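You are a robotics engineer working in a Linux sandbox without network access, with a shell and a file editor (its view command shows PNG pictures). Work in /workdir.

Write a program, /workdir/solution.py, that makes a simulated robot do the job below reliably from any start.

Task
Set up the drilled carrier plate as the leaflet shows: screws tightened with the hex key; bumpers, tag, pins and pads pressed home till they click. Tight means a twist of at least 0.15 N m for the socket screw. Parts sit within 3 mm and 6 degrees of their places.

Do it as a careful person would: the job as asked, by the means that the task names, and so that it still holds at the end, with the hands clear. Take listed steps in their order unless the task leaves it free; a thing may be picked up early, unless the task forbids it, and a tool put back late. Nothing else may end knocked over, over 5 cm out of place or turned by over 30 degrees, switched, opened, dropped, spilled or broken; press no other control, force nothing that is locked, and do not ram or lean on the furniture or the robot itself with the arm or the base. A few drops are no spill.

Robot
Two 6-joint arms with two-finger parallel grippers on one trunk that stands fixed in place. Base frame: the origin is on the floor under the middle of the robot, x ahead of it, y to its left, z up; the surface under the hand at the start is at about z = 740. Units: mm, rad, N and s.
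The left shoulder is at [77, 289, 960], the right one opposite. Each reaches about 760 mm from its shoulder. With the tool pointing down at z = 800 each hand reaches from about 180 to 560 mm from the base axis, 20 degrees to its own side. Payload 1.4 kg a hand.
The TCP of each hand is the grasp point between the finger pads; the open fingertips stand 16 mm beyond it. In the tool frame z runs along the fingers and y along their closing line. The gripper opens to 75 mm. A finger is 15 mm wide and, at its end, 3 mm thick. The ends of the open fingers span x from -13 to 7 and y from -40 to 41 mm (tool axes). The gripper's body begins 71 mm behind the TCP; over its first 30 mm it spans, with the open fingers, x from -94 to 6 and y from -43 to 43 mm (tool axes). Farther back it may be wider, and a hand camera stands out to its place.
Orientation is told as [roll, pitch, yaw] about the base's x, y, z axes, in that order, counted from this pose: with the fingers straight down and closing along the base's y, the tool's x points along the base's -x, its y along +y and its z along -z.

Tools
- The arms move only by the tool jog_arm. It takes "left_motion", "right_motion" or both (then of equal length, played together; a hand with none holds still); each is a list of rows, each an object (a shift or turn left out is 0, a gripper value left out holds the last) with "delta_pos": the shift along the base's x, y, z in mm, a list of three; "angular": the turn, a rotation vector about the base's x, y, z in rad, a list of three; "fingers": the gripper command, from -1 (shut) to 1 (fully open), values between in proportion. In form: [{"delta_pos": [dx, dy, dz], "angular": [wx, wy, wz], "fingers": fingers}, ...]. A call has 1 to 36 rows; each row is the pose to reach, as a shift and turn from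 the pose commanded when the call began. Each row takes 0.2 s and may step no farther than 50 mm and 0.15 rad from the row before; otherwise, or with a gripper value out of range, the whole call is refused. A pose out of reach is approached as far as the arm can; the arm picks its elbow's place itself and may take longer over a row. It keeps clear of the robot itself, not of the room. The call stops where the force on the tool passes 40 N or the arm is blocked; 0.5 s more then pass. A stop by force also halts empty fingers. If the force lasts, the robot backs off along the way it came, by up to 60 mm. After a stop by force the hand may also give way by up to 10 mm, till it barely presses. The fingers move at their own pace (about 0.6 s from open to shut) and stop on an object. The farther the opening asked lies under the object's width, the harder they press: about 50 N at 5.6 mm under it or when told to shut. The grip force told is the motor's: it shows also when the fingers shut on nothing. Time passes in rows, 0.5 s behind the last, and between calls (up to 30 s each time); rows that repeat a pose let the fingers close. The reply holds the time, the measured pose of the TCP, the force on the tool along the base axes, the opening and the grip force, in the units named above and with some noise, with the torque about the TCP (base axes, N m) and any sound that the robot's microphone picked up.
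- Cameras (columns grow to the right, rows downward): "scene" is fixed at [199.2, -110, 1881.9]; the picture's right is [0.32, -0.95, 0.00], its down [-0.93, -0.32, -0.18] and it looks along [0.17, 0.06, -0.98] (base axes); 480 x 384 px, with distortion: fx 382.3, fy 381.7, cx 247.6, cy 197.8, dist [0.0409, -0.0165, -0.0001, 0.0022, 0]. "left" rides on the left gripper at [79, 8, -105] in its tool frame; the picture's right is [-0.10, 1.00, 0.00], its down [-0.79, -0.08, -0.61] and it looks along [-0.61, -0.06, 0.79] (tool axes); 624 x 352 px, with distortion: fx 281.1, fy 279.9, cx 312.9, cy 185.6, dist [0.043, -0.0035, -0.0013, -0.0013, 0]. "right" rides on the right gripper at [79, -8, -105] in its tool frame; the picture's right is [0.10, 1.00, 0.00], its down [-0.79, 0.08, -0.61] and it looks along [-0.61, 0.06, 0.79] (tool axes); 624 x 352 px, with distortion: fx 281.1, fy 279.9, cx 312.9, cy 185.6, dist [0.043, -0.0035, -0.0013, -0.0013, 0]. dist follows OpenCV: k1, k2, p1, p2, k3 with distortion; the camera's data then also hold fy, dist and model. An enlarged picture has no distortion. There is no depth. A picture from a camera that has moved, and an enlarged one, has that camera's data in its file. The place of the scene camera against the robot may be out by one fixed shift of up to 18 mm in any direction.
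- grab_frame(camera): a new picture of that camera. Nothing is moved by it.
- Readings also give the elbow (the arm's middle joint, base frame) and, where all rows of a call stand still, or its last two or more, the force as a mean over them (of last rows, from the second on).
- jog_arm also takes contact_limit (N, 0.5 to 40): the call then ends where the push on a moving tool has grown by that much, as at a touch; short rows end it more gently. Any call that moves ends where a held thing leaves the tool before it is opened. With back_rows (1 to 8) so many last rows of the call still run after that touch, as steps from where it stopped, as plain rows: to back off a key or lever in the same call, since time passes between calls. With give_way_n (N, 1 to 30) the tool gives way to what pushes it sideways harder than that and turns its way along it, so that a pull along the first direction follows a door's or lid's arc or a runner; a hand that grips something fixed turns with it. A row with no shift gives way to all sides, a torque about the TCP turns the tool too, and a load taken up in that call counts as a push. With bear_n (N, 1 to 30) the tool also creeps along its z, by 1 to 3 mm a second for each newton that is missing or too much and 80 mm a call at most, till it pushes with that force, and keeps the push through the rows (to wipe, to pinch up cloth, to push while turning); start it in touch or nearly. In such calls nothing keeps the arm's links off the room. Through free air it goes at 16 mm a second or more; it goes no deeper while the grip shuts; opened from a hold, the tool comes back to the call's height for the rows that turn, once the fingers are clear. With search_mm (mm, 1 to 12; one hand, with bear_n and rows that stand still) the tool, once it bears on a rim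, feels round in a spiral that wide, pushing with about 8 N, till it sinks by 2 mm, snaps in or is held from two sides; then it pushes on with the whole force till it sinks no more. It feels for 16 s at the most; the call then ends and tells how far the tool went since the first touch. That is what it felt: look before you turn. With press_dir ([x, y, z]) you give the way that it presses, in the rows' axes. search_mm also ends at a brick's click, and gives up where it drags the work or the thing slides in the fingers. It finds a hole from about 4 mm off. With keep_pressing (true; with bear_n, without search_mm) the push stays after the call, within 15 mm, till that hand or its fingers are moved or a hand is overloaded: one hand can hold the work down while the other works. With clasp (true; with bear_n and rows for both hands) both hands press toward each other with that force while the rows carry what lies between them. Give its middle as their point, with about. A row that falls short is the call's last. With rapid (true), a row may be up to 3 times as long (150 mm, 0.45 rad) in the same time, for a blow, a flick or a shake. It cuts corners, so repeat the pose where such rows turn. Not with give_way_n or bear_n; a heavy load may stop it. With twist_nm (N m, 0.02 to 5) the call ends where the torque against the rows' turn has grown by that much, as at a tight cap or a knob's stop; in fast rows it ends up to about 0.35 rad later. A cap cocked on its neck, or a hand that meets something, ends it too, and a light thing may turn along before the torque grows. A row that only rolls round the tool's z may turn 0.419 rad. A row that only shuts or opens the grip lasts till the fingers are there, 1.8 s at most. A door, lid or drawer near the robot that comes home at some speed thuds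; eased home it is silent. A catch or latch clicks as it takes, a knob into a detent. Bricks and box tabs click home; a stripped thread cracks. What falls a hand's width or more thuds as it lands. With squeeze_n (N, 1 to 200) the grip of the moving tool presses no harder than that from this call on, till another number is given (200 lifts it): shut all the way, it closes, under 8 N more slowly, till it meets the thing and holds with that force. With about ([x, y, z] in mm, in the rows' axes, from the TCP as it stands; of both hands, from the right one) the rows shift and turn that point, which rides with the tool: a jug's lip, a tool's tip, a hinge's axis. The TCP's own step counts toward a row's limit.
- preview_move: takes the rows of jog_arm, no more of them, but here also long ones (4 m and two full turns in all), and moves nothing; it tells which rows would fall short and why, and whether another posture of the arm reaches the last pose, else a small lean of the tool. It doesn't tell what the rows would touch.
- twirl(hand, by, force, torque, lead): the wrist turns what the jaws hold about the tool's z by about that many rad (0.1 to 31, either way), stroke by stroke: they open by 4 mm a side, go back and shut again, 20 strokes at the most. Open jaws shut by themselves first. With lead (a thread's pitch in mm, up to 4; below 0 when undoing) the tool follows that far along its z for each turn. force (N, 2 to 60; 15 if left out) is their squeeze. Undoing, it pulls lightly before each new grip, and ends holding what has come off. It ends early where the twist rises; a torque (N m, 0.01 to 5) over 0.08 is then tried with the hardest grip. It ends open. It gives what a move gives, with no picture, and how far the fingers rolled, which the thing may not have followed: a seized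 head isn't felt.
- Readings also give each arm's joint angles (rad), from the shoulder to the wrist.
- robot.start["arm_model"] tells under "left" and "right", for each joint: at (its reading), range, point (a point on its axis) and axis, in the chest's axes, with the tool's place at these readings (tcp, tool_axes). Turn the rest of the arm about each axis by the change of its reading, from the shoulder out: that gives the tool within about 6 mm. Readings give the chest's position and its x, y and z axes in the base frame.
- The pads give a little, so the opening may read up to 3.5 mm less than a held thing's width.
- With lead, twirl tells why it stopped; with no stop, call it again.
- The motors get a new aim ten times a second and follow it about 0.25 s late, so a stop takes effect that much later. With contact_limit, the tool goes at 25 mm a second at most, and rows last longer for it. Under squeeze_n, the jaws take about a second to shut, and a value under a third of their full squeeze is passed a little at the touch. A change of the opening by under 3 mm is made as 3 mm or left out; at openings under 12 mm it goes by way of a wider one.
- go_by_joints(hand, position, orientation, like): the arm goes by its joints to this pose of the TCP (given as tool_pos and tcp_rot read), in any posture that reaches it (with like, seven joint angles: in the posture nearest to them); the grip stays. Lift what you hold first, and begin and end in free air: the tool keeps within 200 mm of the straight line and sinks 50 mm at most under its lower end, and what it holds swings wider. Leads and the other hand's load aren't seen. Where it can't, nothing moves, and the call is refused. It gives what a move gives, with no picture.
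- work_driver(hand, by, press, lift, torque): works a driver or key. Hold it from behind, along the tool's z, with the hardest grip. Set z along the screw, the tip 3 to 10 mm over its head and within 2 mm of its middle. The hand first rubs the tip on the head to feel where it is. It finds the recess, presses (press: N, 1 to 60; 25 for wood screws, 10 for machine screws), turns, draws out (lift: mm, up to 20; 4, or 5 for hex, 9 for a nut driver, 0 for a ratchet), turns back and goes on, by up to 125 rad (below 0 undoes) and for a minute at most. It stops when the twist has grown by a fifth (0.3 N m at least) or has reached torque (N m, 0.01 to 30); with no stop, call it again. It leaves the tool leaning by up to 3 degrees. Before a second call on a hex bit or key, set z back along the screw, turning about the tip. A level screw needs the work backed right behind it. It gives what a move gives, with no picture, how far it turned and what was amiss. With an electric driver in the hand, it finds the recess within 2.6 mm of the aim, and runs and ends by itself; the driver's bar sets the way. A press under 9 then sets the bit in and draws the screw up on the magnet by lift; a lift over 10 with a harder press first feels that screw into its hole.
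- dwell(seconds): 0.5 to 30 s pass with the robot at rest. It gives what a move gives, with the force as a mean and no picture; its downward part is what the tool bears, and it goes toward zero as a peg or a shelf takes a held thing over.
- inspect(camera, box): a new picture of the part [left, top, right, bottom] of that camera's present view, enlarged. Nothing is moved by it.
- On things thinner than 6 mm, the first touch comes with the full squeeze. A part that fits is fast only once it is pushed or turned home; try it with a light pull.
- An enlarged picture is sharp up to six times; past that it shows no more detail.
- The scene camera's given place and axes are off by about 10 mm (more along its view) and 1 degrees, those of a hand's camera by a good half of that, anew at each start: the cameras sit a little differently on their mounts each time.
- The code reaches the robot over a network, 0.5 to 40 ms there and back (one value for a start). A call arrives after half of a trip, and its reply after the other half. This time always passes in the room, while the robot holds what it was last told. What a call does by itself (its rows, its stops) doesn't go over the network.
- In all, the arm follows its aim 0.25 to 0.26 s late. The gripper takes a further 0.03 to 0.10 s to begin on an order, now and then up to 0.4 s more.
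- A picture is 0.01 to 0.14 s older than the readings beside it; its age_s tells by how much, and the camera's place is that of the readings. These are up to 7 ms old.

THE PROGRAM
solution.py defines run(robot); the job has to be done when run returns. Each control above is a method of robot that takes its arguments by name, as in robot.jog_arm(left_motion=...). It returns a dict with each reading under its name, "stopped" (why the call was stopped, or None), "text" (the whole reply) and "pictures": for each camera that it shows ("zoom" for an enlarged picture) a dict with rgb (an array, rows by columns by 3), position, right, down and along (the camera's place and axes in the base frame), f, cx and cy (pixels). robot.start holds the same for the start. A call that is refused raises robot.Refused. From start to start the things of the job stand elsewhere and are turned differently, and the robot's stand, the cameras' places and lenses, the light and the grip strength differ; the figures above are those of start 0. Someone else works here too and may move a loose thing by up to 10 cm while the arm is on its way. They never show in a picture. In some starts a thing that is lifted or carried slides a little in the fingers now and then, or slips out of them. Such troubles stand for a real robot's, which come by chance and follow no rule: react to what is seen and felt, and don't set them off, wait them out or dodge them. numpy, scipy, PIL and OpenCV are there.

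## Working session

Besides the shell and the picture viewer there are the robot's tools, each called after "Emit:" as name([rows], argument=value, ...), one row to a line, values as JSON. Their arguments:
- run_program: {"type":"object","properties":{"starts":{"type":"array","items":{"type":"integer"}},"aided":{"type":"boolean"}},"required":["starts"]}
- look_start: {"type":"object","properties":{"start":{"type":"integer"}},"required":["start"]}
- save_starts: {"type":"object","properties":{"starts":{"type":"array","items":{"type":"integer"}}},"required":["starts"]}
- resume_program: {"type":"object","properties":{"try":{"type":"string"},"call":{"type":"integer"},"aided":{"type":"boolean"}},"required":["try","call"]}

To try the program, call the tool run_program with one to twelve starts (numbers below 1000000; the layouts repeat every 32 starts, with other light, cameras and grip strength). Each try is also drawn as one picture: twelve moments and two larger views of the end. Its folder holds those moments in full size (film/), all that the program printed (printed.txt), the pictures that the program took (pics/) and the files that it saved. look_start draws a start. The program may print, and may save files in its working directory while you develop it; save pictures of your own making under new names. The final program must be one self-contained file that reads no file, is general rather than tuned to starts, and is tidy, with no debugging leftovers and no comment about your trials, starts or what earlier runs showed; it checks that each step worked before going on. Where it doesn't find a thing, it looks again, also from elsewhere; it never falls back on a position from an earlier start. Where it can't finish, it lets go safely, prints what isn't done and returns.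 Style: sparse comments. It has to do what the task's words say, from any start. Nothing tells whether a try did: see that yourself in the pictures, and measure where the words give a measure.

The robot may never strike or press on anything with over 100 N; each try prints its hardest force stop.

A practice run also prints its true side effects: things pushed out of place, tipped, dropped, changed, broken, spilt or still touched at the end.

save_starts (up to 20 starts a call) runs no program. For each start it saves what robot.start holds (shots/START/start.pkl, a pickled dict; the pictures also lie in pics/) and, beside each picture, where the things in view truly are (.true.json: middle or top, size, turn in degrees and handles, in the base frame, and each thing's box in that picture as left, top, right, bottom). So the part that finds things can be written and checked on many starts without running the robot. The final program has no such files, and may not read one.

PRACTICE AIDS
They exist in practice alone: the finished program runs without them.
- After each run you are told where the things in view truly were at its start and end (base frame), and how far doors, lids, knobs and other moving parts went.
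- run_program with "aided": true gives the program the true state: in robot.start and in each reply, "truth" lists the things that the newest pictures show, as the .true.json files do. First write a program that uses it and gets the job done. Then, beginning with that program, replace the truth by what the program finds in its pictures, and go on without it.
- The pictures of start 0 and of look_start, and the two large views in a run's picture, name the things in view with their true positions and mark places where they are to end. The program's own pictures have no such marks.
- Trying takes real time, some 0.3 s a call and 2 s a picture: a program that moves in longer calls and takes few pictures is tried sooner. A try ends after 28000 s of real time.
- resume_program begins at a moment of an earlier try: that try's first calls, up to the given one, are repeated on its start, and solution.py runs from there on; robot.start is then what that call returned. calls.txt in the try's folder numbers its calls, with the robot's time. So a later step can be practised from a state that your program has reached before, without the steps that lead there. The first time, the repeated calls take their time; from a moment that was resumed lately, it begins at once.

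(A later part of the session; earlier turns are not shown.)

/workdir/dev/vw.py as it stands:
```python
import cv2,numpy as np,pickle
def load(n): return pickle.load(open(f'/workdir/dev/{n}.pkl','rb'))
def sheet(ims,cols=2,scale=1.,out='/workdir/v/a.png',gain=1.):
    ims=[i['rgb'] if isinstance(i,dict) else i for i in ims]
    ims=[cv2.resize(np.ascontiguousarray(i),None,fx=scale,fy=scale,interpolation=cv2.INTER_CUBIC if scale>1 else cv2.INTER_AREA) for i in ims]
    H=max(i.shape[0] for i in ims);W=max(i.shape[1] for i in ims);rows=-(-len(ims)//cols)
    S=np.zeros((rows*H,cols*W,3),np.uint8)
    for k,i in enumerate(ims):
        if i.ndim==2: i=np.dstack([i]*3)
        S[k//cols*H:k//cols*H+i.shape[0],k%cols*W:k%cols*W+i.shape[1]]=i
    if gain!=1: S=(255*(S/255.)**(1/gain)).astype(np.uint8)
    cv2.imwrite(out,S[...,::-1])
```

```bash
cd /workdir; cat src/h_moves.py src/i_hands.py; cat dev/harness.py
```

```text
# ---------------------------------------------------------------- moving about and looking round

def parked(arm):
    return arm.solve(arm.aimed(270, 1010, 0.6 * np.sign(arm.base[1]), 0))


def is_parked(arm):
    return abs(arm.goal - parked(arm)).max() < 0.1


def perch(arm, room, cloud, M, extra):
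    """Poses that lead up from M until the hand is clear of everything, and then so many steps up and inward."""
    path = [M]
    while len(path) < 40:
        clear = room.lack(M[None], cloud, 3)[0] <= 0
        if clear and not extra:
            break
        extra -= clear
        inward = unit((arm.base - M[:3, 3]) * (1, 1, 0))
        for pull in range(8 * (clear or len(path) > 8), 60, 4):
            up = shift(10 * EZ + pull * inward) @ M
            if joint_slack(arm.rough(up)) > 0.08 and room.lack(up[None], cloud)[0] <= max(0, room.lack(M[None], cloud)[0]):
                break
        else:
            break
        M = up
        path.append(M)
    return path


def hand_distance(tools, cloud, other):
    """How near the cloud comes, in any of these tool poses, to the other hand and what it holds."""
    P = np.vstack([apply(inv(other.pose()) @ M, cloud[0][::3]) for M in tools])
    least = other.hand().distance(P * other.mirror).min()
    return min(least, other.held.shape.distance(apply(inv(other.grip), P)).min()) if other.held else least


def free_path(arm, room, cloud, start, end, other=None):
    """Joint angles for a way between two poses that keeps clear of the room, and of the other hand if given."""
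    def clear(a, b):
        poses = np.array([arm.pose(q) for q in np.linspace(a, b, int(abs(a - b).max() / 0.05) + 3)])
        lack = room.lack(poses, cloud, 3)
        return lack.max() <= max(-8, lack[0], lack[-1]) and (not other or hand_distance(poses, cloud, other) >= apart)

    apart = other and min(25, 0.7 * hand_distance([start, end], cloud, other))
    for extra in (0,) if other else (2, 5, 9, 14):
        up, down = ([arm.solve(M) for M in perch(arm, room, cloud, pose, extra)] for pose in (start, end))
        middle = arm.solve(arm.aimed(300, 1000, (up[-1][0] + down[-1][0]) / 2, 0.1, (up[-1][5] + down[-1][5]) / -2))
        if clear(up[-1], down[-1]):
            return up[1:] + down[::-1]
        if extra > 2 and clear(up[-1], middle) and clear(middle, down[-1]):
            return up[1:] + [middle] + down[::-1]
    rng = np.random.default_rng(0)
    for spread in np.linspace(0.1, 0.6, 80):
        middle = np.where(rng.random(6) < 0.5, up[-1], down[-1]) + spread * rng.standard_normal(6) * (0.6, 0.5, 0.5, 1, 1, 1)
        if joint_slack(middle) > 0.1 and clear(up[-1], middle) and clear(middle, down[-1]):
            return up[1:] + [middle] + down[::-1]
    raise Trouble('there is no free way for the arm')


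class Worker:
    """Both arms, and what they know of the bench."""

    def __init__(self, robot):
        self.link = Link(robot)
        self.arms = [Arm(self.link, name) for name in BASES]
        self.world, self.rng = None, np.random.default_rng(0)

    def other(self, arm):
        return self.arms[arm is self.arms[0]]

    def travel(self, arm, M, width=None, alone=True):
        other = self.other(arm)
        if alone:
            self.park(other)
        arm.local = np.eye(4) if gap(arm.pose(arm.goal), M)[0] > 120 else arm.local
        cloud = hand_cloud(arm, max(arm.width(), width or 0), True)
        path = free_path(arm, Room(self.world, arm.held, other.held), cloud, arm.pose(arm.goal), M, None if is_parked(other) else other)
        arm.follow(path, width=width, step=35 if arm.held else 42, rest=2)

    def park(self, arm):
        if not is_parked(arm):
            self.travel(arm, arm.pose(parked(arm)), alone=False)

    def calibration_poses(self, arm, plate):
        options = []
        for _ in range(400):
            spot = apply(plate, (0, self.rng.uniform(-90, 90), 0))
            tilt, side, roll = self.rng.uniform((-0.3, -0.3, -1.2), (0.7, 0.3, 1.2))
            M = arm.viewing(spot, rz(heading(spot - arm.base)) @ ry(-tilt) @ rx(side) @ rz(roll) @ DOWN, self.rng.uniform(250, 330))
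            if (joint_slack(arm.rough(M)) > 0.2 and 900 < M[2, 3] < 990 and 250 < M[0, 3] < plate[0, 3] + 30
                    and M[1, 3] * np.sign(arm.base[1]) > -130 and (M @ arm.eye)[0, 3] > 200):
                options.append(arm.rough(M))
        options = np.array(options).reshape(-1, 6)
        picks = [np.median(options, axis=0)]
        for _ in range(min(7, len(options))):
            picks.append(options[np.min([norm((options - q) * (1.5, 1, 1, 1, 1, 0.6), axis=1) for q in picks], axis=0).argmax()])
        return picks[1:]

    def survey(self):
        """Look over the bench, calibrate on the plate, and find the things."""
        views = []
        for arm in self.arms:
            arm.follow([parked(arm)], rest=2, width=75)
        for arm in self.arms:
            own, sure = [], arm.find_fingers()
            for radius, z, tilt, bearings in ((290, 950, -0.28, (0.5, 0.05, -0.4, -0.85)), (430, 950, 0.12, (-0.8, -0.4, 0, 0.4))):
                for bearing in bearings:
                    arm.follow([arm.solve(arm.aimed(radius, z, bearing * np.sign(arm.base[1]), tilt))], rest=2, step=45)
                    sure = sure or arm.find_fingers()
                    own.append(arm.look())
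            for view in own:
                arm.place(view)
            arm.wood, found = find_wood(own), find_plate(own)
            if not found or not sure:
                arm.follow([parked(arm)])
                raise Trouble(f'the {arm.name} camera does not find the plate or its own fingers')
            poses = self.calibration_poses(arm, level(found.pose, PLATE_TOP))
            while poses:
                arm.follow([poses.pop(int(np.argmin([abs(q - arm.goal).max() for q in poses])))], rest=2, step=45)
                own.append(arm.look())
            arm.follow([parked(arm)], step=45)
            arm.match_readings(own)
            views += own
        self.world = World(learn_arms(self.arms, views), views)
        self.stock_take(views)

    def look_at(self, spot, earlier=(), arms=None):
        """A picture of the spot from well above the things, from a side that the earlier views lack."""
        room, options = Room(self.world), []
        sides = [unit(view.pose[:3, 3] - spot) for view in earlier if norm(view.pose[:3, 3] - spot) < 330]
        for arm in arms or self.arms:
            if arm.held is None:
                draws = self.rng.uniform((-0.6, -0.4, -1.6, 200, -0.4), (0.5, 0.4, 1.6, 380, 0.1), (300, 5))
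                tools = np.array([arm.viewing(spot, rz(heading(spot - arm.base)) @ ry(-tilt) @ rx(side) @ rz(roll) @ DOWN, far, (0, up, 1))
                                  for tilt, side, roll, far, up in draws])
                good = (joint_slack(arm.rough(tools)) > 0.2) & (tools[:, 2, 3] > 880) & (tools[:, 1, 3] * np.sign(arm.base[1]) > -130)
                good[good] = room.lack(tools[good], hand_cloud(arm, 75), 3) < -15
                for M, far in zip(tools[good], draws[good, 3]):
                    side = unit((M @ arm.eye)[:3, 3] - spot)
                    cost = far / 150 - 2 * side[2] - 1.5 * min([0.6] + [angle(side, old) for old in sides]) + 0.25 * abs(arm.rough(M) - arm.goal).max()
                    options.append((cost, arm, M))
        if not options:
            return []
        _, arm, M = min(options, key=lambda option: option[0])
        self.travel(arm, M, 75)
        return [arm.look()]

    def look_round(self, views, count):
        """More pictures, of the stretches of the bench that the views show least."""
        world, grid = self.world, self.world.grid(25)[1:, 1:].reshape(-1, 3) + 15 * EZ
        grid = grid[(grid[:, 0] > 190) & (np.min([norm((grid - base)[:, :2], axis=1) for base in BASES.values()], axis=0) < 760)]
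        for thing in world.all(LEAFLET):
            at = apply(inv(thing.pose), grid)
            grid = grid[(at[:, 0] < -100) | (abs(at[:, 1]) > 230)]
        seen = sum((world.coverage(view, grid) for view in views), np.zeros(len(grid)))
        near = np.exp(-(norm(grid[:, None] - grid, axis=2) / 90) ** 2)
        for _ in range(count):
            i = np.argmax(near @ np.exp(-seen))
            new = self.look_at(grid[i], views)
            seen += 0.3 * near[i] + sum(world.coverage(view, grid) for view in new)
            views += new

    def stock_take(self, views):
        """Find every thing, looking again where one is missing or unsure."""
        world = self.world
        self.look_round(views, 5)
        for attempt in range(3):
            world.find_missing(views)
            unsure = [thing for thing in world.things if thing.fill < 0.66 - 0.12 * attempt]
            if attempt == 2 or not unsure and not world.missing():
                break
            for thing in sorted(unsure, key=lambda thing: thing.middle()[1])[:8]:
                views += self.look_at(thing.middle(), views)
                world.things.remove(thing)
            self.look_round(views, 5 if len(world.missing()) > len(unsure) else 0)
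        for arm in self.arms:
            self.park(arm)
        return views


# ---------------------------------------------------------------- picking up, passing on and setting down

SQUEEZE = {BUMPER: 25, PAD: 25}


class Gone(Trouble):
    """A thing is not where it was thought to be."""


def around(thing, pose, margin):
    corners = apply(pose, thing.kind.corners)
    return np.vstack([corners + margin * e for e in (EX, -EX, EY, -EY)])


def colour_fill(world, view, kind, pose):
    """From -1 to 1: how much of the thing's outline shows its colour."""
    middles, normals = kind.painted.skin
    facing = np.maximum(normals @ unit(apply(inv(pose), view.pose[:3, 3]) - kind.shape.middle), 0)
    votes = Evidence(world, [view], kind.colour, []).read(0, apply(pose, middles))
    return facing @ votes / (facing @ (votes != 0) + 0.1 * facing.sum())


class Handler(Worker):
    def opening(self, arm, room, tool, width):
        """The widest useful opening for which there is room."""
        for spare in (20, 14):
            if room.lack(tool[None], hand_cloud(arm, min(75, width + spare)), 1)[0] <= 0:
                return min(75, width + spare)
        return min(75, width + 9)

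    def examine(self, arm, thing, doubt):
        """Measure a resting thing from close by; the arm's own height error is learnt with it."""
        view, old = arm.look(around(thing, thing.pose, 6 + 2 * doubt)), thing.middle()
        turn = 1e-3 if thing.kind.round and abs(thing.pose[2, 2]) > 0.999 else 0.03 * doubt
        found = fit(thing.shape, thing.pose, [(view, view.pose)], [doubt, doubt, 0.5 * doubt, 0.006, 0.006, turn], shift(old),
                    self.world.blockers(thing), colour=thing.kind.colour)
        fill, middle = colour_fill(self.world, view, thing.kind, found.pose), apply(found.pose, thing.shape.middle)
        note('view', view, 'examine', thing.kind.name, found.pose)
        note('examine', thing.kind.name, found.score, fill, found.count, middle - old)
        if found.score < 0.3 or fill < -0.1:
            raise Gone(f'the {thing.kind.name} is not where it was')
        thing.pose = frame(rz(rotvec(found.pose @ inv(thing.pose))[2]), (*middle[:2], old[2])) @ shift(-old) @ thing.pose
        arm.local = shift(0, 0, old[2] - middle[2]) @ arm.local

    def grip(self, arm, thing, leg, opening):
        """Shut the fingers on the thing."""
        tool = arm.pose()
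        arm.fingers(0, SQUEEZE.get(thing.kind, 200))
        note('closed', arm.width(), leg.width, self.link.reply[arm.name + '_finger_force'], untwist(inv(tool) @ arm.pose()) * (1, 1, 1, 57, 57, 57))
        if not leg.width - (7 if thing.kind in SQUEEZE else 4) < arm.width() < leg.width + 2.5:
            arm.fingers(opening)
            return False
        arm.held, arm.grip, arm.span = thing, inv(tool) @ thing.pose, leg.width
        return True

    def let_go(self, arm, spare=8):
        arm.fingers(min(75, arm.span + spare))
        arm.held = None

    def pick(self, thing, leg):
        arm, grasp = leg.arm, inv(thing.pose) @ leg.take
        opening = self.opening(arm, Room(self.world, thing), leg.take, leg.width)
        way = perch(arm, Room(self.world), hand_cloud(arm, opening), leg.take, 0)
        above = shift(way[min(2, len(way) - 1)][:3, 3] - leg.take[:3, 3])
        self.travel(arm, way[-1], opening)
        self.examine(arm, thing, 3.0)
        arm.line(above @ thing.pose @ grasp, step=12)
        self.examine(arm, thing, 1.2)
        arm.line(thing.pose @ grasp, step=10)
        arm.settle(thing.pose @ grasp, 0.8, (0, 0, 10), 4)
        note('miss', untwist(inv(thing.pose @ grasp) @ arm.pose()) * (1, 1, 1, 57, 57, 57))
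        gripped = self.grip(arm, thing, leg, opening)
        arm.line(above @ thing.pose @ grasp, step=10)
        if not gripped:
            raise Gone(f'the fingers missed the {thing.kind.name}')
        self.check_grip(arm)

    def fit_held(self, arm, view, doubt, others=()):
        """Measure how the thing sits in the fingers."""
        thing = arm.held
        for wider in (1, 3):
            found = fit(thing.shape, view.tool @ arm.grip, [(view, view.pose)], wider * doubt * np.array([1, 0.4, 1, 0.008, 0.04, 0.008]),
                        view.tool @ shift(0, 0, 8), lambda view: [(view.hand, view.tool, 0.8), *others], colour=thing.kind.colour)
            note('held', thing.kind.name, found.score, found.count, untwist(shift(0, 0, -8) @ inv(view.tool) @ found.pose @ inv(arm.grip) @ shift(0, 0, 8)) * (1, 1, 1, 57, 57, 57))
            if found.score > 0.42 - 0.04 * wider:
                arm.grip = inv(view.tool) @ found.pose
                note('view', view, 'held', thing.kind.name, found.pose)
                return True
        note('view', view, 'not held', thing.kind.name, found.pose)
        return False

    def check_grip(self, arm):
        if arm.width() < arm.span - 8:
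            raise Trouble(f'the {arm.held.kind.name} slipped out')
        return self.fit_held(arm, arm.look(around(arm.held, arm.pose() @ arm.grip, 8)), 1.5)

    def hand_over(self, thing, leg):
        giver, taker, opening = leg.before.arm, leg.arm, leg.width + 12
        self.travel(giver, leg.leave)
        self.check_grip(giver)
        thing.pose = giver.pose() @ giver.grip
        spin = inv(thing.pose) @ leg.take @ inv(leg.grasp)
        grasp = frame(rz(np.arctan2(spin[1, 0] - spin[0, 1], spin[0, 0] + spin[1, 1]) * thing.kind.round)) @ leg.grasp
        self.travel(taker, thing.pose @ grasp @ shift(0, 0, -45), opening, alone=False)
        for doubt, back in ((3.0, 18), (1.2, 0)):
            thing.pose = giver.pose() @ giver.grip
            view = taker.look(around(thing, thing.pose, 6 + 2 * doubt))
            found = fit(thing.shape, thing.pose, [(view, view.pose)], [doubt] * 3 + [0.01 * doubt] * 3, shift(thing.middle()),
                        lambda view: [(view.hand, view.tool, 1), (giver.hand(), giver.pose(), 1.5)], colour=thing.kind.colour)
            note('view', view, 'offered', thing.kind.name, found.pose)
            note('offered', found.score, found.count, apply(found.pose, thing.shape.middle) - thing.middle(), 'apart', hand_distance([taker.pose()], hand_cloud(taker, opening), giver))
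            if found.score > 0.3:
                taker.local = thing.pose @ inv(found.pose) @ taker.local
            taker.line(thing.pose @ grasp @ shift(0, 0, -back), step=10)
        thing.pose = giver.pose() @ giver.grip
        taker.settle(thing.pose @ grasp, 0.8, (0, 0, 10), 4)
        note('miss', untwist(inv(thing.pose @ grasp) @ taker.pose()) * (1, 1, 1, 57, 57, 57))
        note('view', taker.look(), 'meeting', thing.kind.name, thing.pose)
        gripped = self.grip(taker, thing, leg, opening)
        if gripped:
            self.let_go(giver, 10)
        free = giver if gripped else taker
        free.line(free.pose(free.goal) @ shift(0, 0, -45), step=12)
        self.park(free)
        if not gripped:
            raise Trouble(f'the other hand missed the {thing.kind.name}')
        self.check_grip(taker)

    def aim(self, arm, pose, tool, rise=0.0):
        """The tool pose, turned like the given one, that holds the part so far above the pose."""
        if arm.held.kind.round:
            spin = inv(pose) @ tool @ arm.grip
            pose = pose @ frame(rz(np.arctan2(spin[1, 0] - spin[0, 1], spin[0, 0] + spin[1, 1])))
        return shift(0, 0, rise) @ pose @ inv(arm.grip)

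    def rise(self, arm, height=22):
        start = arm.pose(arm.goal)
        arm.line(perch(arm, Room(self.world, arm.held), hand_cloud(arm, arm.width(), True), start, 3)[:1 + round(height / 10)][-1], step=10)

    def set_down(self, arm, pose, tool):
        thing = arm.held
        self.travel(arm, self.aim(arm, pose, tool, 20))
        self.check_grip(arm)
        arm.line(self.aim(arm, pose, tool, -3), step=5, learn=0)
        thing.pose = level(arm.pose() @ arm.grip, pose[2, 3])
        self.let_go(arm)
        self.rise(arm)
import lib,io
from lib import *
KINDS={k.name:k for k in (LEAFLET,TRAY,RACK,BLOCK,KEY,*PARTS,Kind('plate','steel',1,PLATE))}
class P(pickle.Pickler):
    def persistent_id(s,o):
        if isinstance(o,Kind) and o.name in KINDS: return ('k',o.name)
        if isinstance(o,Shape):
            for k in KINDS.values():
                if o is k.shape: return ('s',k.name)
        if isinstance(o,Spy): return ('r','')
class U(pickle.Unpickler):
    def persistent_load(s,i): return KINDS[i[1]] if i[0]=='k' else KINDS[i[1]].shape if i[0]=='s' else s.robot
class Spy:
    def __init__(s,robot): s.robot,s.start,s.Refused,s.n,s.log=robot,robot.start,robot.Refused,0,open('log.txt','w');NOTEFILE[0]=s.log
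    def __getattr__(s,name):
        def f(**a):
            t0=time.time();r=getattr(s.robot,name)(**a);s.n+=1
            extra=r['text'] if name not in('jog_arm','inspect','grab_frame') or r.get('stopped') or any(w in r['text'].lower() for w in('click','thud','crack','heard','sound','short')) else ''
            extra=' | '.join(l for l in extra.split('\n') if not l.startswith(('left_','right_','chest','t:')) and 'joints allow a turn' not in l)
            if r.get('stopped'): print('STOPTEXT',r['text'],file=s.log)
            print(s.n,name,r.get('t'),f'w{time.time()-t0:.1f} c{time.process_time():.0f}',{k:(len(v) if 'motion' in k else v) for k,v in a.items()},extra[:400],file=s.log,flush=True);return r
        return f
def startno(): return int(os.getcwd().split('start')[-1].split('_')[0])
def checkpoint(job,tag=''):
    spy=job.link.robot;os.makedirs('/workdir/dev/ck',exist_ok=True)
    job.link.reply={k:v for k,v in job.link.reply.items() if k not in('pictures','truth')}
    with open(f"/workdir/dev/ck/{startno()}_{job.link.reply['t']:.1f}.pkl",'wb') as f: P(f).dump((job,spy.n))
    print(f"CK {tag} call {spy.n} t {job.link.reply['t']:.1f} cpu {time.process_time():.0f}",flush=True)
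def load_ck(path,robot=None):
    with open(path,'rb') as f: u=U(f);u.robot=robot;o=u.load()
    return o
def restore(robot):
    spy=Spy(robot)
    if robot.start['t']==0: return None,spy
    c=min(glob.glob(f'/workdir/dev/ck/{startno()}_*.pkl'),key=lambda p:(round(abs(float(p.split('_')[-1][:-4])-robot.start['t']),1),-os.path.getmtime(p)))
    job,spy.n=load_ck(c,spy);[a.__dict__.setdefault('drift',np.zeros(6)) for a in job.arms];print('resumed',os.path.basename(c),'at',robot.start['t']);job.link.reply=robot.start if 'left_tool_pos' in robot.start else job.link.reply
    return job,spy
def keep(views,name):
    pickle.dump([{k:v for k,v in w.__dict__.items() if k not in('arm','hand','tones')}|dict(name=w.arm.name,eye=w.arm.eye,wood=w.arm.wood,width=2*w.hand.hulls[0][0,1]) for w in views],open(name,'wb'))
def kept(name):
    out=[]
    for d in pickle.load(open(name,'rb')):
        v=View.__new__(View);v.__dict__.update(d);v.hand=make_hand(d['width']);v.arm=type('A',(),dict(wood=d['wood'],name=d['name'],eye=d['eye']));out.append(v)
    return out
def check_world(W,n):
    G=inv(gauge(W.plate));msg=[]
    for t in truth(n):
        k=TRUE[t['name']];c=[(norm(apply(G,x.middle())-t['centre']),i,x) for i,x in enumerate(W.all(k))]
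        if not c or min(c)[0]>8: msg.append(f"MISS {k.name} {t['centre']} {min(c)[0] if c else 0:.0f}");continue
        e,_,x=min(c);tilt=np.degrees(angle(x.pose[:3,2],EZ))
        if abs(tilt-t['tilt'])>9: msg.append(f"tilt {k.name} {tilt:.0f}/{t['tilt']}")
        elif k is GUIDE and abs(wrap(heading((G@x.pose)[:3,0])-np.radians(t['yaw'])))>.15: msg.append(f"yaw {np.degrees(heading((G@x.pose)[:3,0])):.0f}/{t['yaw']}")
    return msg+[f'count {k.name} {len(W.all(k))}' for k in (LEAFLET,TRAY,RACK,BLOCK,KEY,*PARTS) if len(W.all(k))!=k.count]
```

```bash
cd /workdir; cat src/a_geom.py src/c_vision.py; cat dev/lib.py dev/show.py
```

```text
"""Sets up the drilled carrier plate: guides, screws, bumpers, tag, pins, posts and pads. Units: mm, rad, N."""
import functools
import itertools
import re

import cv2
import numpy as np
from scipy.optimize import least_squares
from scipy.spatial import ConvexHull
from scipy.spatial.transform import Rotation

cv2.setNumThreads(1)
norm = np.linalg.norm
EX, EY, EZ = np.eye(3)
DOWN = np.diag([-1.0, 1.0, -1.0])


# ---------------------------------------------------------------- geometry

def unit(v):
    v = np.asarray(v, float)
    return v / np.maximum(norm(v, axis=-1, keepdims=True), 1e-9)


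def rot(v):
    return cv2.Rodrigues(np.asarray(v, float))[0]


def rotvec(R):
    return Rotation.from_matrix(R[:3, :3]).as_rotvec()


def rx(a):
    c, s = np.cos(a), np.sin(a)
    return np.array([[1, 0, 0], [0, c, -s], [0, s, c]])


def ry(a):
    c, s = np.cos(a), np.sin(a)
    return np.array([[c, 0, s], [0, 1, 0], [-s, 0, c]])


def rz(a):
    c, s = np.cos(a), np.sin(a)
    return np.array([[c, -s, 0], [s, c, 0], [0, 0, 1]])


def frame(R=np.eye(3), p=(0, 0, 0)):
    M = np.eye(4)
    M[:3, :3] = R
    M[:3, 3] = p
    return M


def shift(*p):
    return frame(p=p if len(p) == 3 else p[0])


def inv(M):
    return frame(M[:3, :3].T, -M[:3, :3].T @ M[:3, 3])


def apply(M, P):
    return np.asarray(P, float) @ M[:3, :3].T + M[:3, 3]


def twist(x):
    return frame(rot(x[3:]), x[:3])


def untwist(M):
    return np.r_[M[:3, 3], rotvec(M)]


def angle(a, b):
    return float(np.arccos(np.clip(unit(a) @ unit(b), -1, 1)))


def wrap(a):
    return (a + np.pi) % (2 * np.pi) - np.pi


def swing(a, b):
    """The smallest rotation that takes direction a to direction b."""
    axis = np.cross(unit(a), unit(b))
    if norm(axis) < 1e-9:
        axis = np.cross(a, EX if abs(unit(a)[0]) < 0.9 else EY)
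    return rot(unit(axis) * angle(a, b))


def heading(v):
    return float(np.arctan2(v[1], v[0]))


def circle(x, y, r, n):
    a = np.arange(n) * 2 * np.pi / n
    return np.c_[x + r * np.cos(a), y + r * np.sin(a)]


# ---------------------------------------------------------------- pictures and model fitting

def ramp(x, zero, one):
    return np.clip((x - zero) / (one - zero), 0, 1)


def make_colours():
    """How well each tone fits each colour. A tone is log red/green, log blue/green and log green, counted from the bench's."""
    u, v, light = (np.indices(TONE_COUNT).reshape(3, -1).T * TONE_STEP + TONE_LOW).T
    grey = ramp(v - u, 0.15, 0.4) * ramp(u, -0.7, -0.58) * ramp(v, 0, 0.1)
    return {'wood': ramp(np.hypot(u, v), 0.22, 0.12) * ramp(light, -1.1, -0.8),
            'green': ramp(-u - 1.5 * np.maximum(v, 0), 0.35, 0.7),
            'blue': ramp(v, 0.5, 0.62) * ramp(u, -0.5, -0.62),
            'red': ramp(u, 0.5, 0.75) * ramp(v, -0.25, -0.1),
            'orange': ramp(u, 0.16, 0.27) * ramp(v, -0.1, -0.26),
            'brass': ramp(v, -0.22, -0.42) * ramp(abs(u + 0.05), 0.37, 0.27),
            'black': ramp(light - 0.5 * (v - u), -0.7, -1.0) * ramp(abs(u + 0.15), 0.55, 0.4) * ramp(v, -0.3, -0.15),
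            'steel': grey * ramp(light, -1.0, -0.75) * (1 - 0.55 * ramp(light, 0.25, 0.45)),
            'pale': grey * ramp(light, -0.7, -0.4)}


TONE_LOW, TONE_STEP, TONE_COUNT = np.float32([-1.2, -0.9, -2.0]), np.float32([0.05, 0.05, 0.085]), (44, 40, 34)
COLOURS = make_colours()


def tones(rgb, wood):
    mix = np.float32([[1, -1, 0], [0, -1, 1], [0, 1, 0]])
    cells = cv2.transform(cv2.log(rgb + 3), np.c_[mix, -mix @ wood - TONE_LOW] / TONE_STEP[:, None]) + 0.5
    u, v, light = (np.uint16(cells[..., i].clip(0, count - 1)) for i, count in enumerate(TONE_COUNT))
    return (u * TONE_COUNT[1] + v) * TONE_COUNT[2] + light


def find_wood(views):
    """The log colour of the bench in one camera's pictures."""
    logs = np.log(np.vstack([view.blurred(1)[::5, ::5].reshape(-1, 3) for view in views]) + 3)
    wood = np.array([0.15, 0, -0.27])
    for _ in range(2):
        off = logs - wood
        wood = np.median(logs[norm(off - off[:, 1:2], axis=1) < 0.13], axis=0)
    return np.float32(wood)


class View:
    """One picture, freed of distortion; camera axes are right, down, along."""

    def __init__(self, pic):
        self.rgb = np.ascontiguousarray(pic['rgb'])
        self.size = np.array(self.rgb.shape[1::-1])
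        K = np.array([[pic['f'], 0, pic['cx'] - 0.5], [0, pic.get('fy', pic['f']), pic['cy'] - 0.5], [0, 0, 1]])
        self.lens = K, np.array(pic.get('dist', np.zeros(5)), float)
        if self.lens[1].any():
            K = cv2.getOptimalNewCameraMatrix(*self.lens, self.size, 0)[0]
            where = cv2.initUndistortRectifyMap(*self.lens, None, K, self.size, cv2.CV_32FC2)
            self.rgb = cv2.remap(self.rgb, *where, cv2.INTER_CUBIC, borderMode=cv2.BORDER_REPLICATE)
        self.f, self.c = np.diag(K)[:2], K[:2, 2]
        self.told = frame(Rotation.from_matrix(np.c_[pic['right'], pic['down'], pic['along']]).as_matrix(), pic['position'])

    @functools.lru_cache(7)
    def blurred(self, step):
        return cv2.GaussianBlur(self.rgb.astype(np.float32), (0, 0), 0.6 * step)

    def tones(self):
        return tones(self.blurred(1), self.arm.wood)

    def project(self, P):
        return P[..., :2] / np.maximum(P[..., 2:], 1) * self.f + self.c

    def rays(self, uv):
        x = (np.asarray(uv, float) - self.c) / self.f
        return np.concatenate([x, np.ones_like(x[..., :1])], -1)

    def on_level(self, uv, z):
        d = self.rays(uv) @ self.pose[:3, :3].T
        return self.pose[:3, 3] + d * ((z - self.pose[2, 3]) / np.minimum(d[..., 2], -0.05))[..., None]

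    def outline(self, shape, M, margin=0):
        """Which pixels the shape covers."""
        mask = np.zeros(self.size[::-1], np.uint8)
        for hull in shape.hulls:
            P = apply(inv(self.pose) @ M, hull)
            near, far = P[P[:, 2] <= 12], P[P[:, 2] > 12]
            if len(far):
                cuts = near[:, None] + (far - near[:, None]) * ((12 - near[:, None, 2:]) / (far[:, 2:] - near[:, None, 2:]))
                uv = self.project(np.vstack([far, cuts.reshape(-1, 3)]))
                cv2.fillConvexPoly(mask, cv2.convexHull(np.int32(uv * 4)), 1, shift=2)
        grow = int(min(40, margin * self.f[0] / max(norm(apply(M, shape.middle) - self.pose[:3, 3]), 60) + 0.5))
        return cv2.dilate(mask, np.ones((2 * grow + 1,) * 2, np.uint8)) > 0

    def inside(self, uv, margin=0):
        return ((uv >= margin) & (uv <= self.size - 1 - margin)).all(-1)

    def sample(self, uv, step=1):
        flat = uv.reshape(len(uv), -1, 2).astype(np.float32)
        got = cv2.remap(self.blurred(step), flat, None, cv2.INTER_LINEAR, borderMode=cv2.BORDER_REPLICATE)
        return got.reshape(*uv.shape[:-1], 3)


def visible_edges(shape, M, view, C, blockers):
    """Edge samples of the shape at M that the camera at C can see; blockers are (shape, pose, margin)."""
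    rows = shape.edges(apply(inv(M), C[:3, 3]))
    P = apply(inv(C) @ M, rows[:, :3])
    rows = rows[(P[:, 2] > 20) & view.inside(view.project(P), 4)]
    for other, N, grow in [(shape, M, -shape.sunk), *blockers]:
        if len(rows):
            rows = rows[~other.hides(apply(inv(N), C[:3, 3]), apply(inv(N) @ M, rows[:, :3]), grow)]
    return rows


def find_edges(rows, M, view, C, pivot, spread, colour):
    """For each sample: the strongest picture edges across it, and how its image moves with a twist about the pivot."""
    W = inv(C) @ M
    P = apply(W, rows[:, :3])
    uv = view.project(P)
    along = view.project(P + 0.05 * rows[:, 3:6] @ W[:3, :3].T) - uv
    across = unit(along)[:, ::-1] * (1, -1)
    slope = np.stack([((view.project(P + 0.05 * e) - uv) * across).sum(1) / 0.05 for e in (inv(C) @ pivot)[:3, :3].T], 1)
    J = np.c_[slope, np.cross(apply(inv(pivot) @ M, rows[:, :3]), slope)]
    scale = view.f[0] / P[:, 2]
    reach = np.clip(2.5 * np.percentile(np.sqrt(((J @ spread) * J).sum(1)), 80), 3, 90)
    step = 1 if reach < 17 else 2 if reach < 40 else 4
    s = np.arange(-int(reach / step) - 3, int(reach / step) + 4) * step
    side = np.array([-1, 0, 1]) * np.clip(0.45 * np.median(scale), step, 3 * step)
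    grid = uv[:, None, None] + s[:, None, None] * across[:, None, None] + side[:, None] * unit(along)[:, None, None]
    line = view.sample(grid, step).mean(2)
    change = line[:, 2:] - line[:, :-2]
    g = norm(change, axis=2) / np.sqrt(3)
    g = np.where(rows[:, 10:11] * change.sum(2) > 0, 0, g)
    a, b, c = g[:, :-2], g[:, 1:-1], g[:, 2:]
    where = s[2:-2] + step * np.clip(0.5 * (a - c) / np.minimum(a - 2 * b + c, -1e-6), -0.5, 0.5)
    strength = np.where((b > a) & (b >= c), b * b / (b * b + 30), 0)
    if colour:
        like = COLOURS[colour].take(tones(line, view.arm.wood))
        outward = ((view.project(P + 0.05 * rows[:, 6:9] @ W[:3, :3].T) - uv) * across).sum(1)[:, None]
        inner, outer = np.where(outward > 0, like[:, :-4], like[:, 4:]), np.where(outward > 0, like[:, 4:], like[:, :-4])
        strength = strength * np.where(rows[:, 6:9].any(1)[:, None], (0.55 + 0.45 * inner) * (1 - 0.45 * outer), 1)
    best = np.argsort(-strength, axis=1)[:, :5]
    blur = np.hypot(0.45 * step, 0.17 * scale)
    return J, np.take_along_axis(where, best, 1), np.take_along_axis(strength, best, 1), rows[:, 9], blur


class Fit:
    def __init__(self, pose, cov, score, count):
        self.pose, self.cov, self.score, self.count = pose, cov, score, count


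def fit(shape, M, shots, sigma, pivot=None, blockers=(), search=True, colour=None):
    """Fit the pose M to the shots, a list of (view, camera pose); sigma is its doubt as a twist in the pivot frame."""
    pivot = M if pivot is None else pivot
    prior = np.diag(np.square(sigma)) if np.ndim(sigma) == 1 else sigma
    firm = np.linalg.inv(prior)
    rng = np.random.default_rng(0)
    x, spread = np.zeros(6), prior
    for stage in range(0 if search else 1, 3):
        now = pivot @ twist(x) @ inv(pivot) @ M
        found = [find_edges(rows, now, view, C, pivot @ shift(x[:3]), spread, colour) for view, C in shots
                 for rows in [visible_edges(shape, now, view, C, blockers(view) if blockers else ())] if len(rows) > 3]
        if not found:
            return Fit(M, prior, 0.0, 0)
        J, where, strength, weight, blur = (np.concatenate(a) for a in zip(*found))
        dx = np.zeros(6)
        if stage == 0:
            k = rng.permutation(len(J))[:260]
            for _ in range(6):
                tries = dx + rng.standard_normal((200, 6)) @ np.linalg.cholesky(spread).T
                tries[0] = dx
                width = np.hypot(blur[k], 0.3 * np.sqrt(((J[k] @ spread) * J[k]).sum(1)))
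                miss = ((tries @ J[k].T)[:, :, None] - where[k]).astype(np.float32) / width[:, None].astype(np.float32)
                gain = (np.maximum(1 - miss * miss / 5, 0) ** 2 * strength[k].astype(np.float32)).max(2) @ weight[k]
                cost = 0.5 * ((tries @ firm) * tries).sum(1) - 60 * gain / max(weight[k].sum(), 40)
                elite = tries[np.argsort(cost)[:16]]
                dx = elite[:6].mean(0)
                spread = 0.8 * np.cov(elite.T) + 0.1 * spread
        for widen in (2.5, 1.8, 1.3, 1, 1) if stage < 2 else (1.3, 1, 1):
            miss = where - (J @ dx)[:, None]
            like = strength * np.exp(-0.5 * (miss / (1.6 * widen * blur[:, None])) ** 2)
            pick = like.argmax(1)[:, None]
            miss, like = np.take_along_axis(miss, pick, 1)[:, 0], np.take_along_axis(like, pick, 1)[:, 0]
            w = 0.3 * weight * like / blur ** 2
            cov = np.linalg.inv((J.T * w) @ J + firm)
            dx = dx + cov @ ((J.T * w) @ miss - firm @ (x + dx))
        x = np.r_[x[:3] + dx[:3], rotvec(rot(dx[3:]) @ rot(x[3:]))]
        spread = 4 * cov
    return Fit(pivot @ twist(x) @ inv(pivot) @ M, cov, float(like @ weight / weight.sum()), len(J))

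import glob,os,pickle,time,json,sys
for _f in sorted(glob.glob('/workdir/src/*.py')): exec(compile(open(_f).read(),_f,'exec'))
from vw import sheet,load
np.set_printoptions(precision=2,suppress=True,linewidth=200)
def draw(view,C,items,scale=2,blockers=(),im=None,crop=None):
    if im is None: im=cv2.resize((255*(view.rgb/255.)**.7).astype('u1'),None,fx=scale,fy=scale,interpolation=cv2.INTER_CUBIC)
    for it in items:
        sh,M=it[:2];col=it[2] if len(it)>2 else (255,0,255)
        rows=visible_edges(sh,M,view,C,blockers)
        for u in (view.project(apply(inv(C)@M,rows[:,:3]))+.5)*scale-.5: cv2.circle(im,(int(u[0]*16),int(u[1]*16)),12,col,-1,cv2.LINE_AA,4)
    return im
def readtool(r,h): return frame(Rotation.from_euler('xyz',r[h+'_tcp_rot']).as_matrix()@DOWN,r[h+'_tool_pos'])
class FakeRobot:
    class Refused(Exception): pass
    def __init__(s,n): s.start=pickle.load(open(f'/workdir/shots/{n%32}/start.pkl','rb'))
def load_survey(n,drop=(0,9,10,19)):
    d=pickle.load(open(f'/workdir/dev/sv/{n}.pkl','rb'));link=Link(FakeRobot(n));arms=[Arm(link,h) for h in BASES];views=[]
    for a in arms: a.eye,a.mount=d['eye'][a.name]
    for i,v in enumerate(d['views']):
        if i in drop: continue
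        T=v['told'];w=View(dict(rgb=v['rgb'],f=v['f'][0],fy=v['f'][1],cx=v['c'][0]+.5,cy=v['c'][1]+.5,dist=v['dist'],right=T[:3,0],down=T[:3,1],along=T[:3,2],position=T[:3,3]));w.joints,w.tag,w.name=v['joints'],v['tag'],v['name'];w.arm=arms[v['name']=='right'];w.hand=make_hand(75.);w.arm.place(w);views.append(w)
    if "errors" in d and len(d["errors"][0])==len(ERROR_DOUBT):
        for a,e in zip(arms,d['errors']): a.errors=e
        for w in views: w.arm.place(w)
    return arms,views,d
def truth(n):
    T=[]
    for c in ('scene','left','right'):
        for t in json.load(open(f'/workdir/shots/{n%32}/pics/000_{c}.true.json'))['things']:
            if not any(u['name']==t['name'] and u['centre']==t['centre'] for u in T): T.append(t)
    return T
LAYOUTS=[n for n in range(32) if os.path.exists(f'/workdir/dev/sv/{n}.pkl')]
def ortho(views,plate,z,x0,x1,y0,y1,res,grid=50):
    X,Y=np.meshgrid(np.arange(x1,x0,-1/res),np.arange(y1,y0,-1/res),indexing='ij')
    P=apply(plate,np.stack([X,Y,0*X+z-768],-1));out=np.zeros((*X.shape,3),'u1');best=np.zeros(X.shape)
    for v in views:
        Q=apply(inv(v.pose),P);uv=v.project(Q);m=np.zeros(v.size[::-1],'u1')
        for h in v.hand.hulls[:5]: cv2.fillConvexPoly(m,cv2.convexHull(v.project(apply(inv(v.pose)@v.tool,h)).astype('i4')),1)
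        m=cv2.dilate(m,np.ones((9,9),'u1'))
        d=P-v.pose[:3,3];w=(-d[...,2]/norm(d,axis=-1))*(Q[...,2]>20)*v.inside(uv,2)*(1-cv2.remap(m,uv.astype('f4'),None,cv2.INTER_NEAREST))
        k=w>best;best[k]=w[k];out[k]=cv2.remap(v.rgb,uv.astype('f4'),None,cv2.INTER_CUBIC)[k]
    for g in range(-1000,1000,grid):
        L=14 if g%(2*grid)==0 else 6
        cv2.line(out,(0,int((x1-g)*res)),(L,int((x1-g)*res)),(255,255,0));cv2.line(out,(int((y1-g)*res),0),(int((y1-g)*res),L),(255,255,0))
        if L>6:
            cv2.putText(out,str(g),(16,int((x1-g)*res)+4),0,.4,(255,255,0));cv2.putText(out,str(g),(int((y1-g)*res)-12,26),0,.4,(255,255,0))
    return out
TRUE={'end guide':GUIDE,'socket screw':SCREW,'round data tag':TAG,'corner bumper':BUMPER,'thin locating pin':THIN_PIN,'thick locating pin':THICK_PIN,'short rest post':SHORT_POST,'tall rest post':TALL_POST,'rest pad':PAD}
def gauge(plate): return plate@inv(shift(*(plate[:2,3]/50).round()*50,768))
def mask_of(v,items,solid=None):
    m=np.zeros(v.size[::-1],'u1')
    for sh,M in items:
        for h in sh.hulls[:solid]:
            P=apply(inv(v.pose)@M,h)
            if P[:,2].min()>5: cv2.fillConvexPoly(m,cv2.convexHull((v.project(P).clip(-3000,3000)*8).astype('i4')),1,8,3)
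    return m
VIEWS=[];LANDS=[]
def note(*a):
    if a[0]=='land':
        m=a[1];LANDS.append(dict(name=m.name,start=a[2],free=a[3],options=a[4],goal=m.goal,side=m.side.copy(),command=m.command,motors=m.motors,joints=m.joints(),drift=m.drift.copy(),held=m.held and m.held.kind.name,unit=m.load(m.goal,1.)))
    elif a[0]=='view':
        v=a[1];v.info=a[2:];v.local=v.arm.local;VIEWS.append(v)
    else: print(*[np.round(x,2) if isinstance(x,(float,np.ndarray)) else x for x in a],file=NOTEFILE[0],flush=True)
NOTEFILE=[sys.stdout]
from harness import *
vs=kept(sys.argv[1]);sel=sys.argv[2:];ims=[]
for i,v in enumerate(vs):
    if sel and str(i) not in sel and v.info[0] not in sel and v.info[1] not in sel: continue
    items=[(KINDS[v.info[1]].shape,v.info[2])] if v.info[1] in KINDS else []
    im=draw(v,v.pose,items,1,[(v.hand,v.tool,.5)]);cv2.putText(im,f'{i} {v.info[0]}',(5,20),0,.6,(255,255,0));ims.append(im)
sheet(ims,4 if len(ims)>9 else 3,.75 if len(ims)>9 else 1)
```

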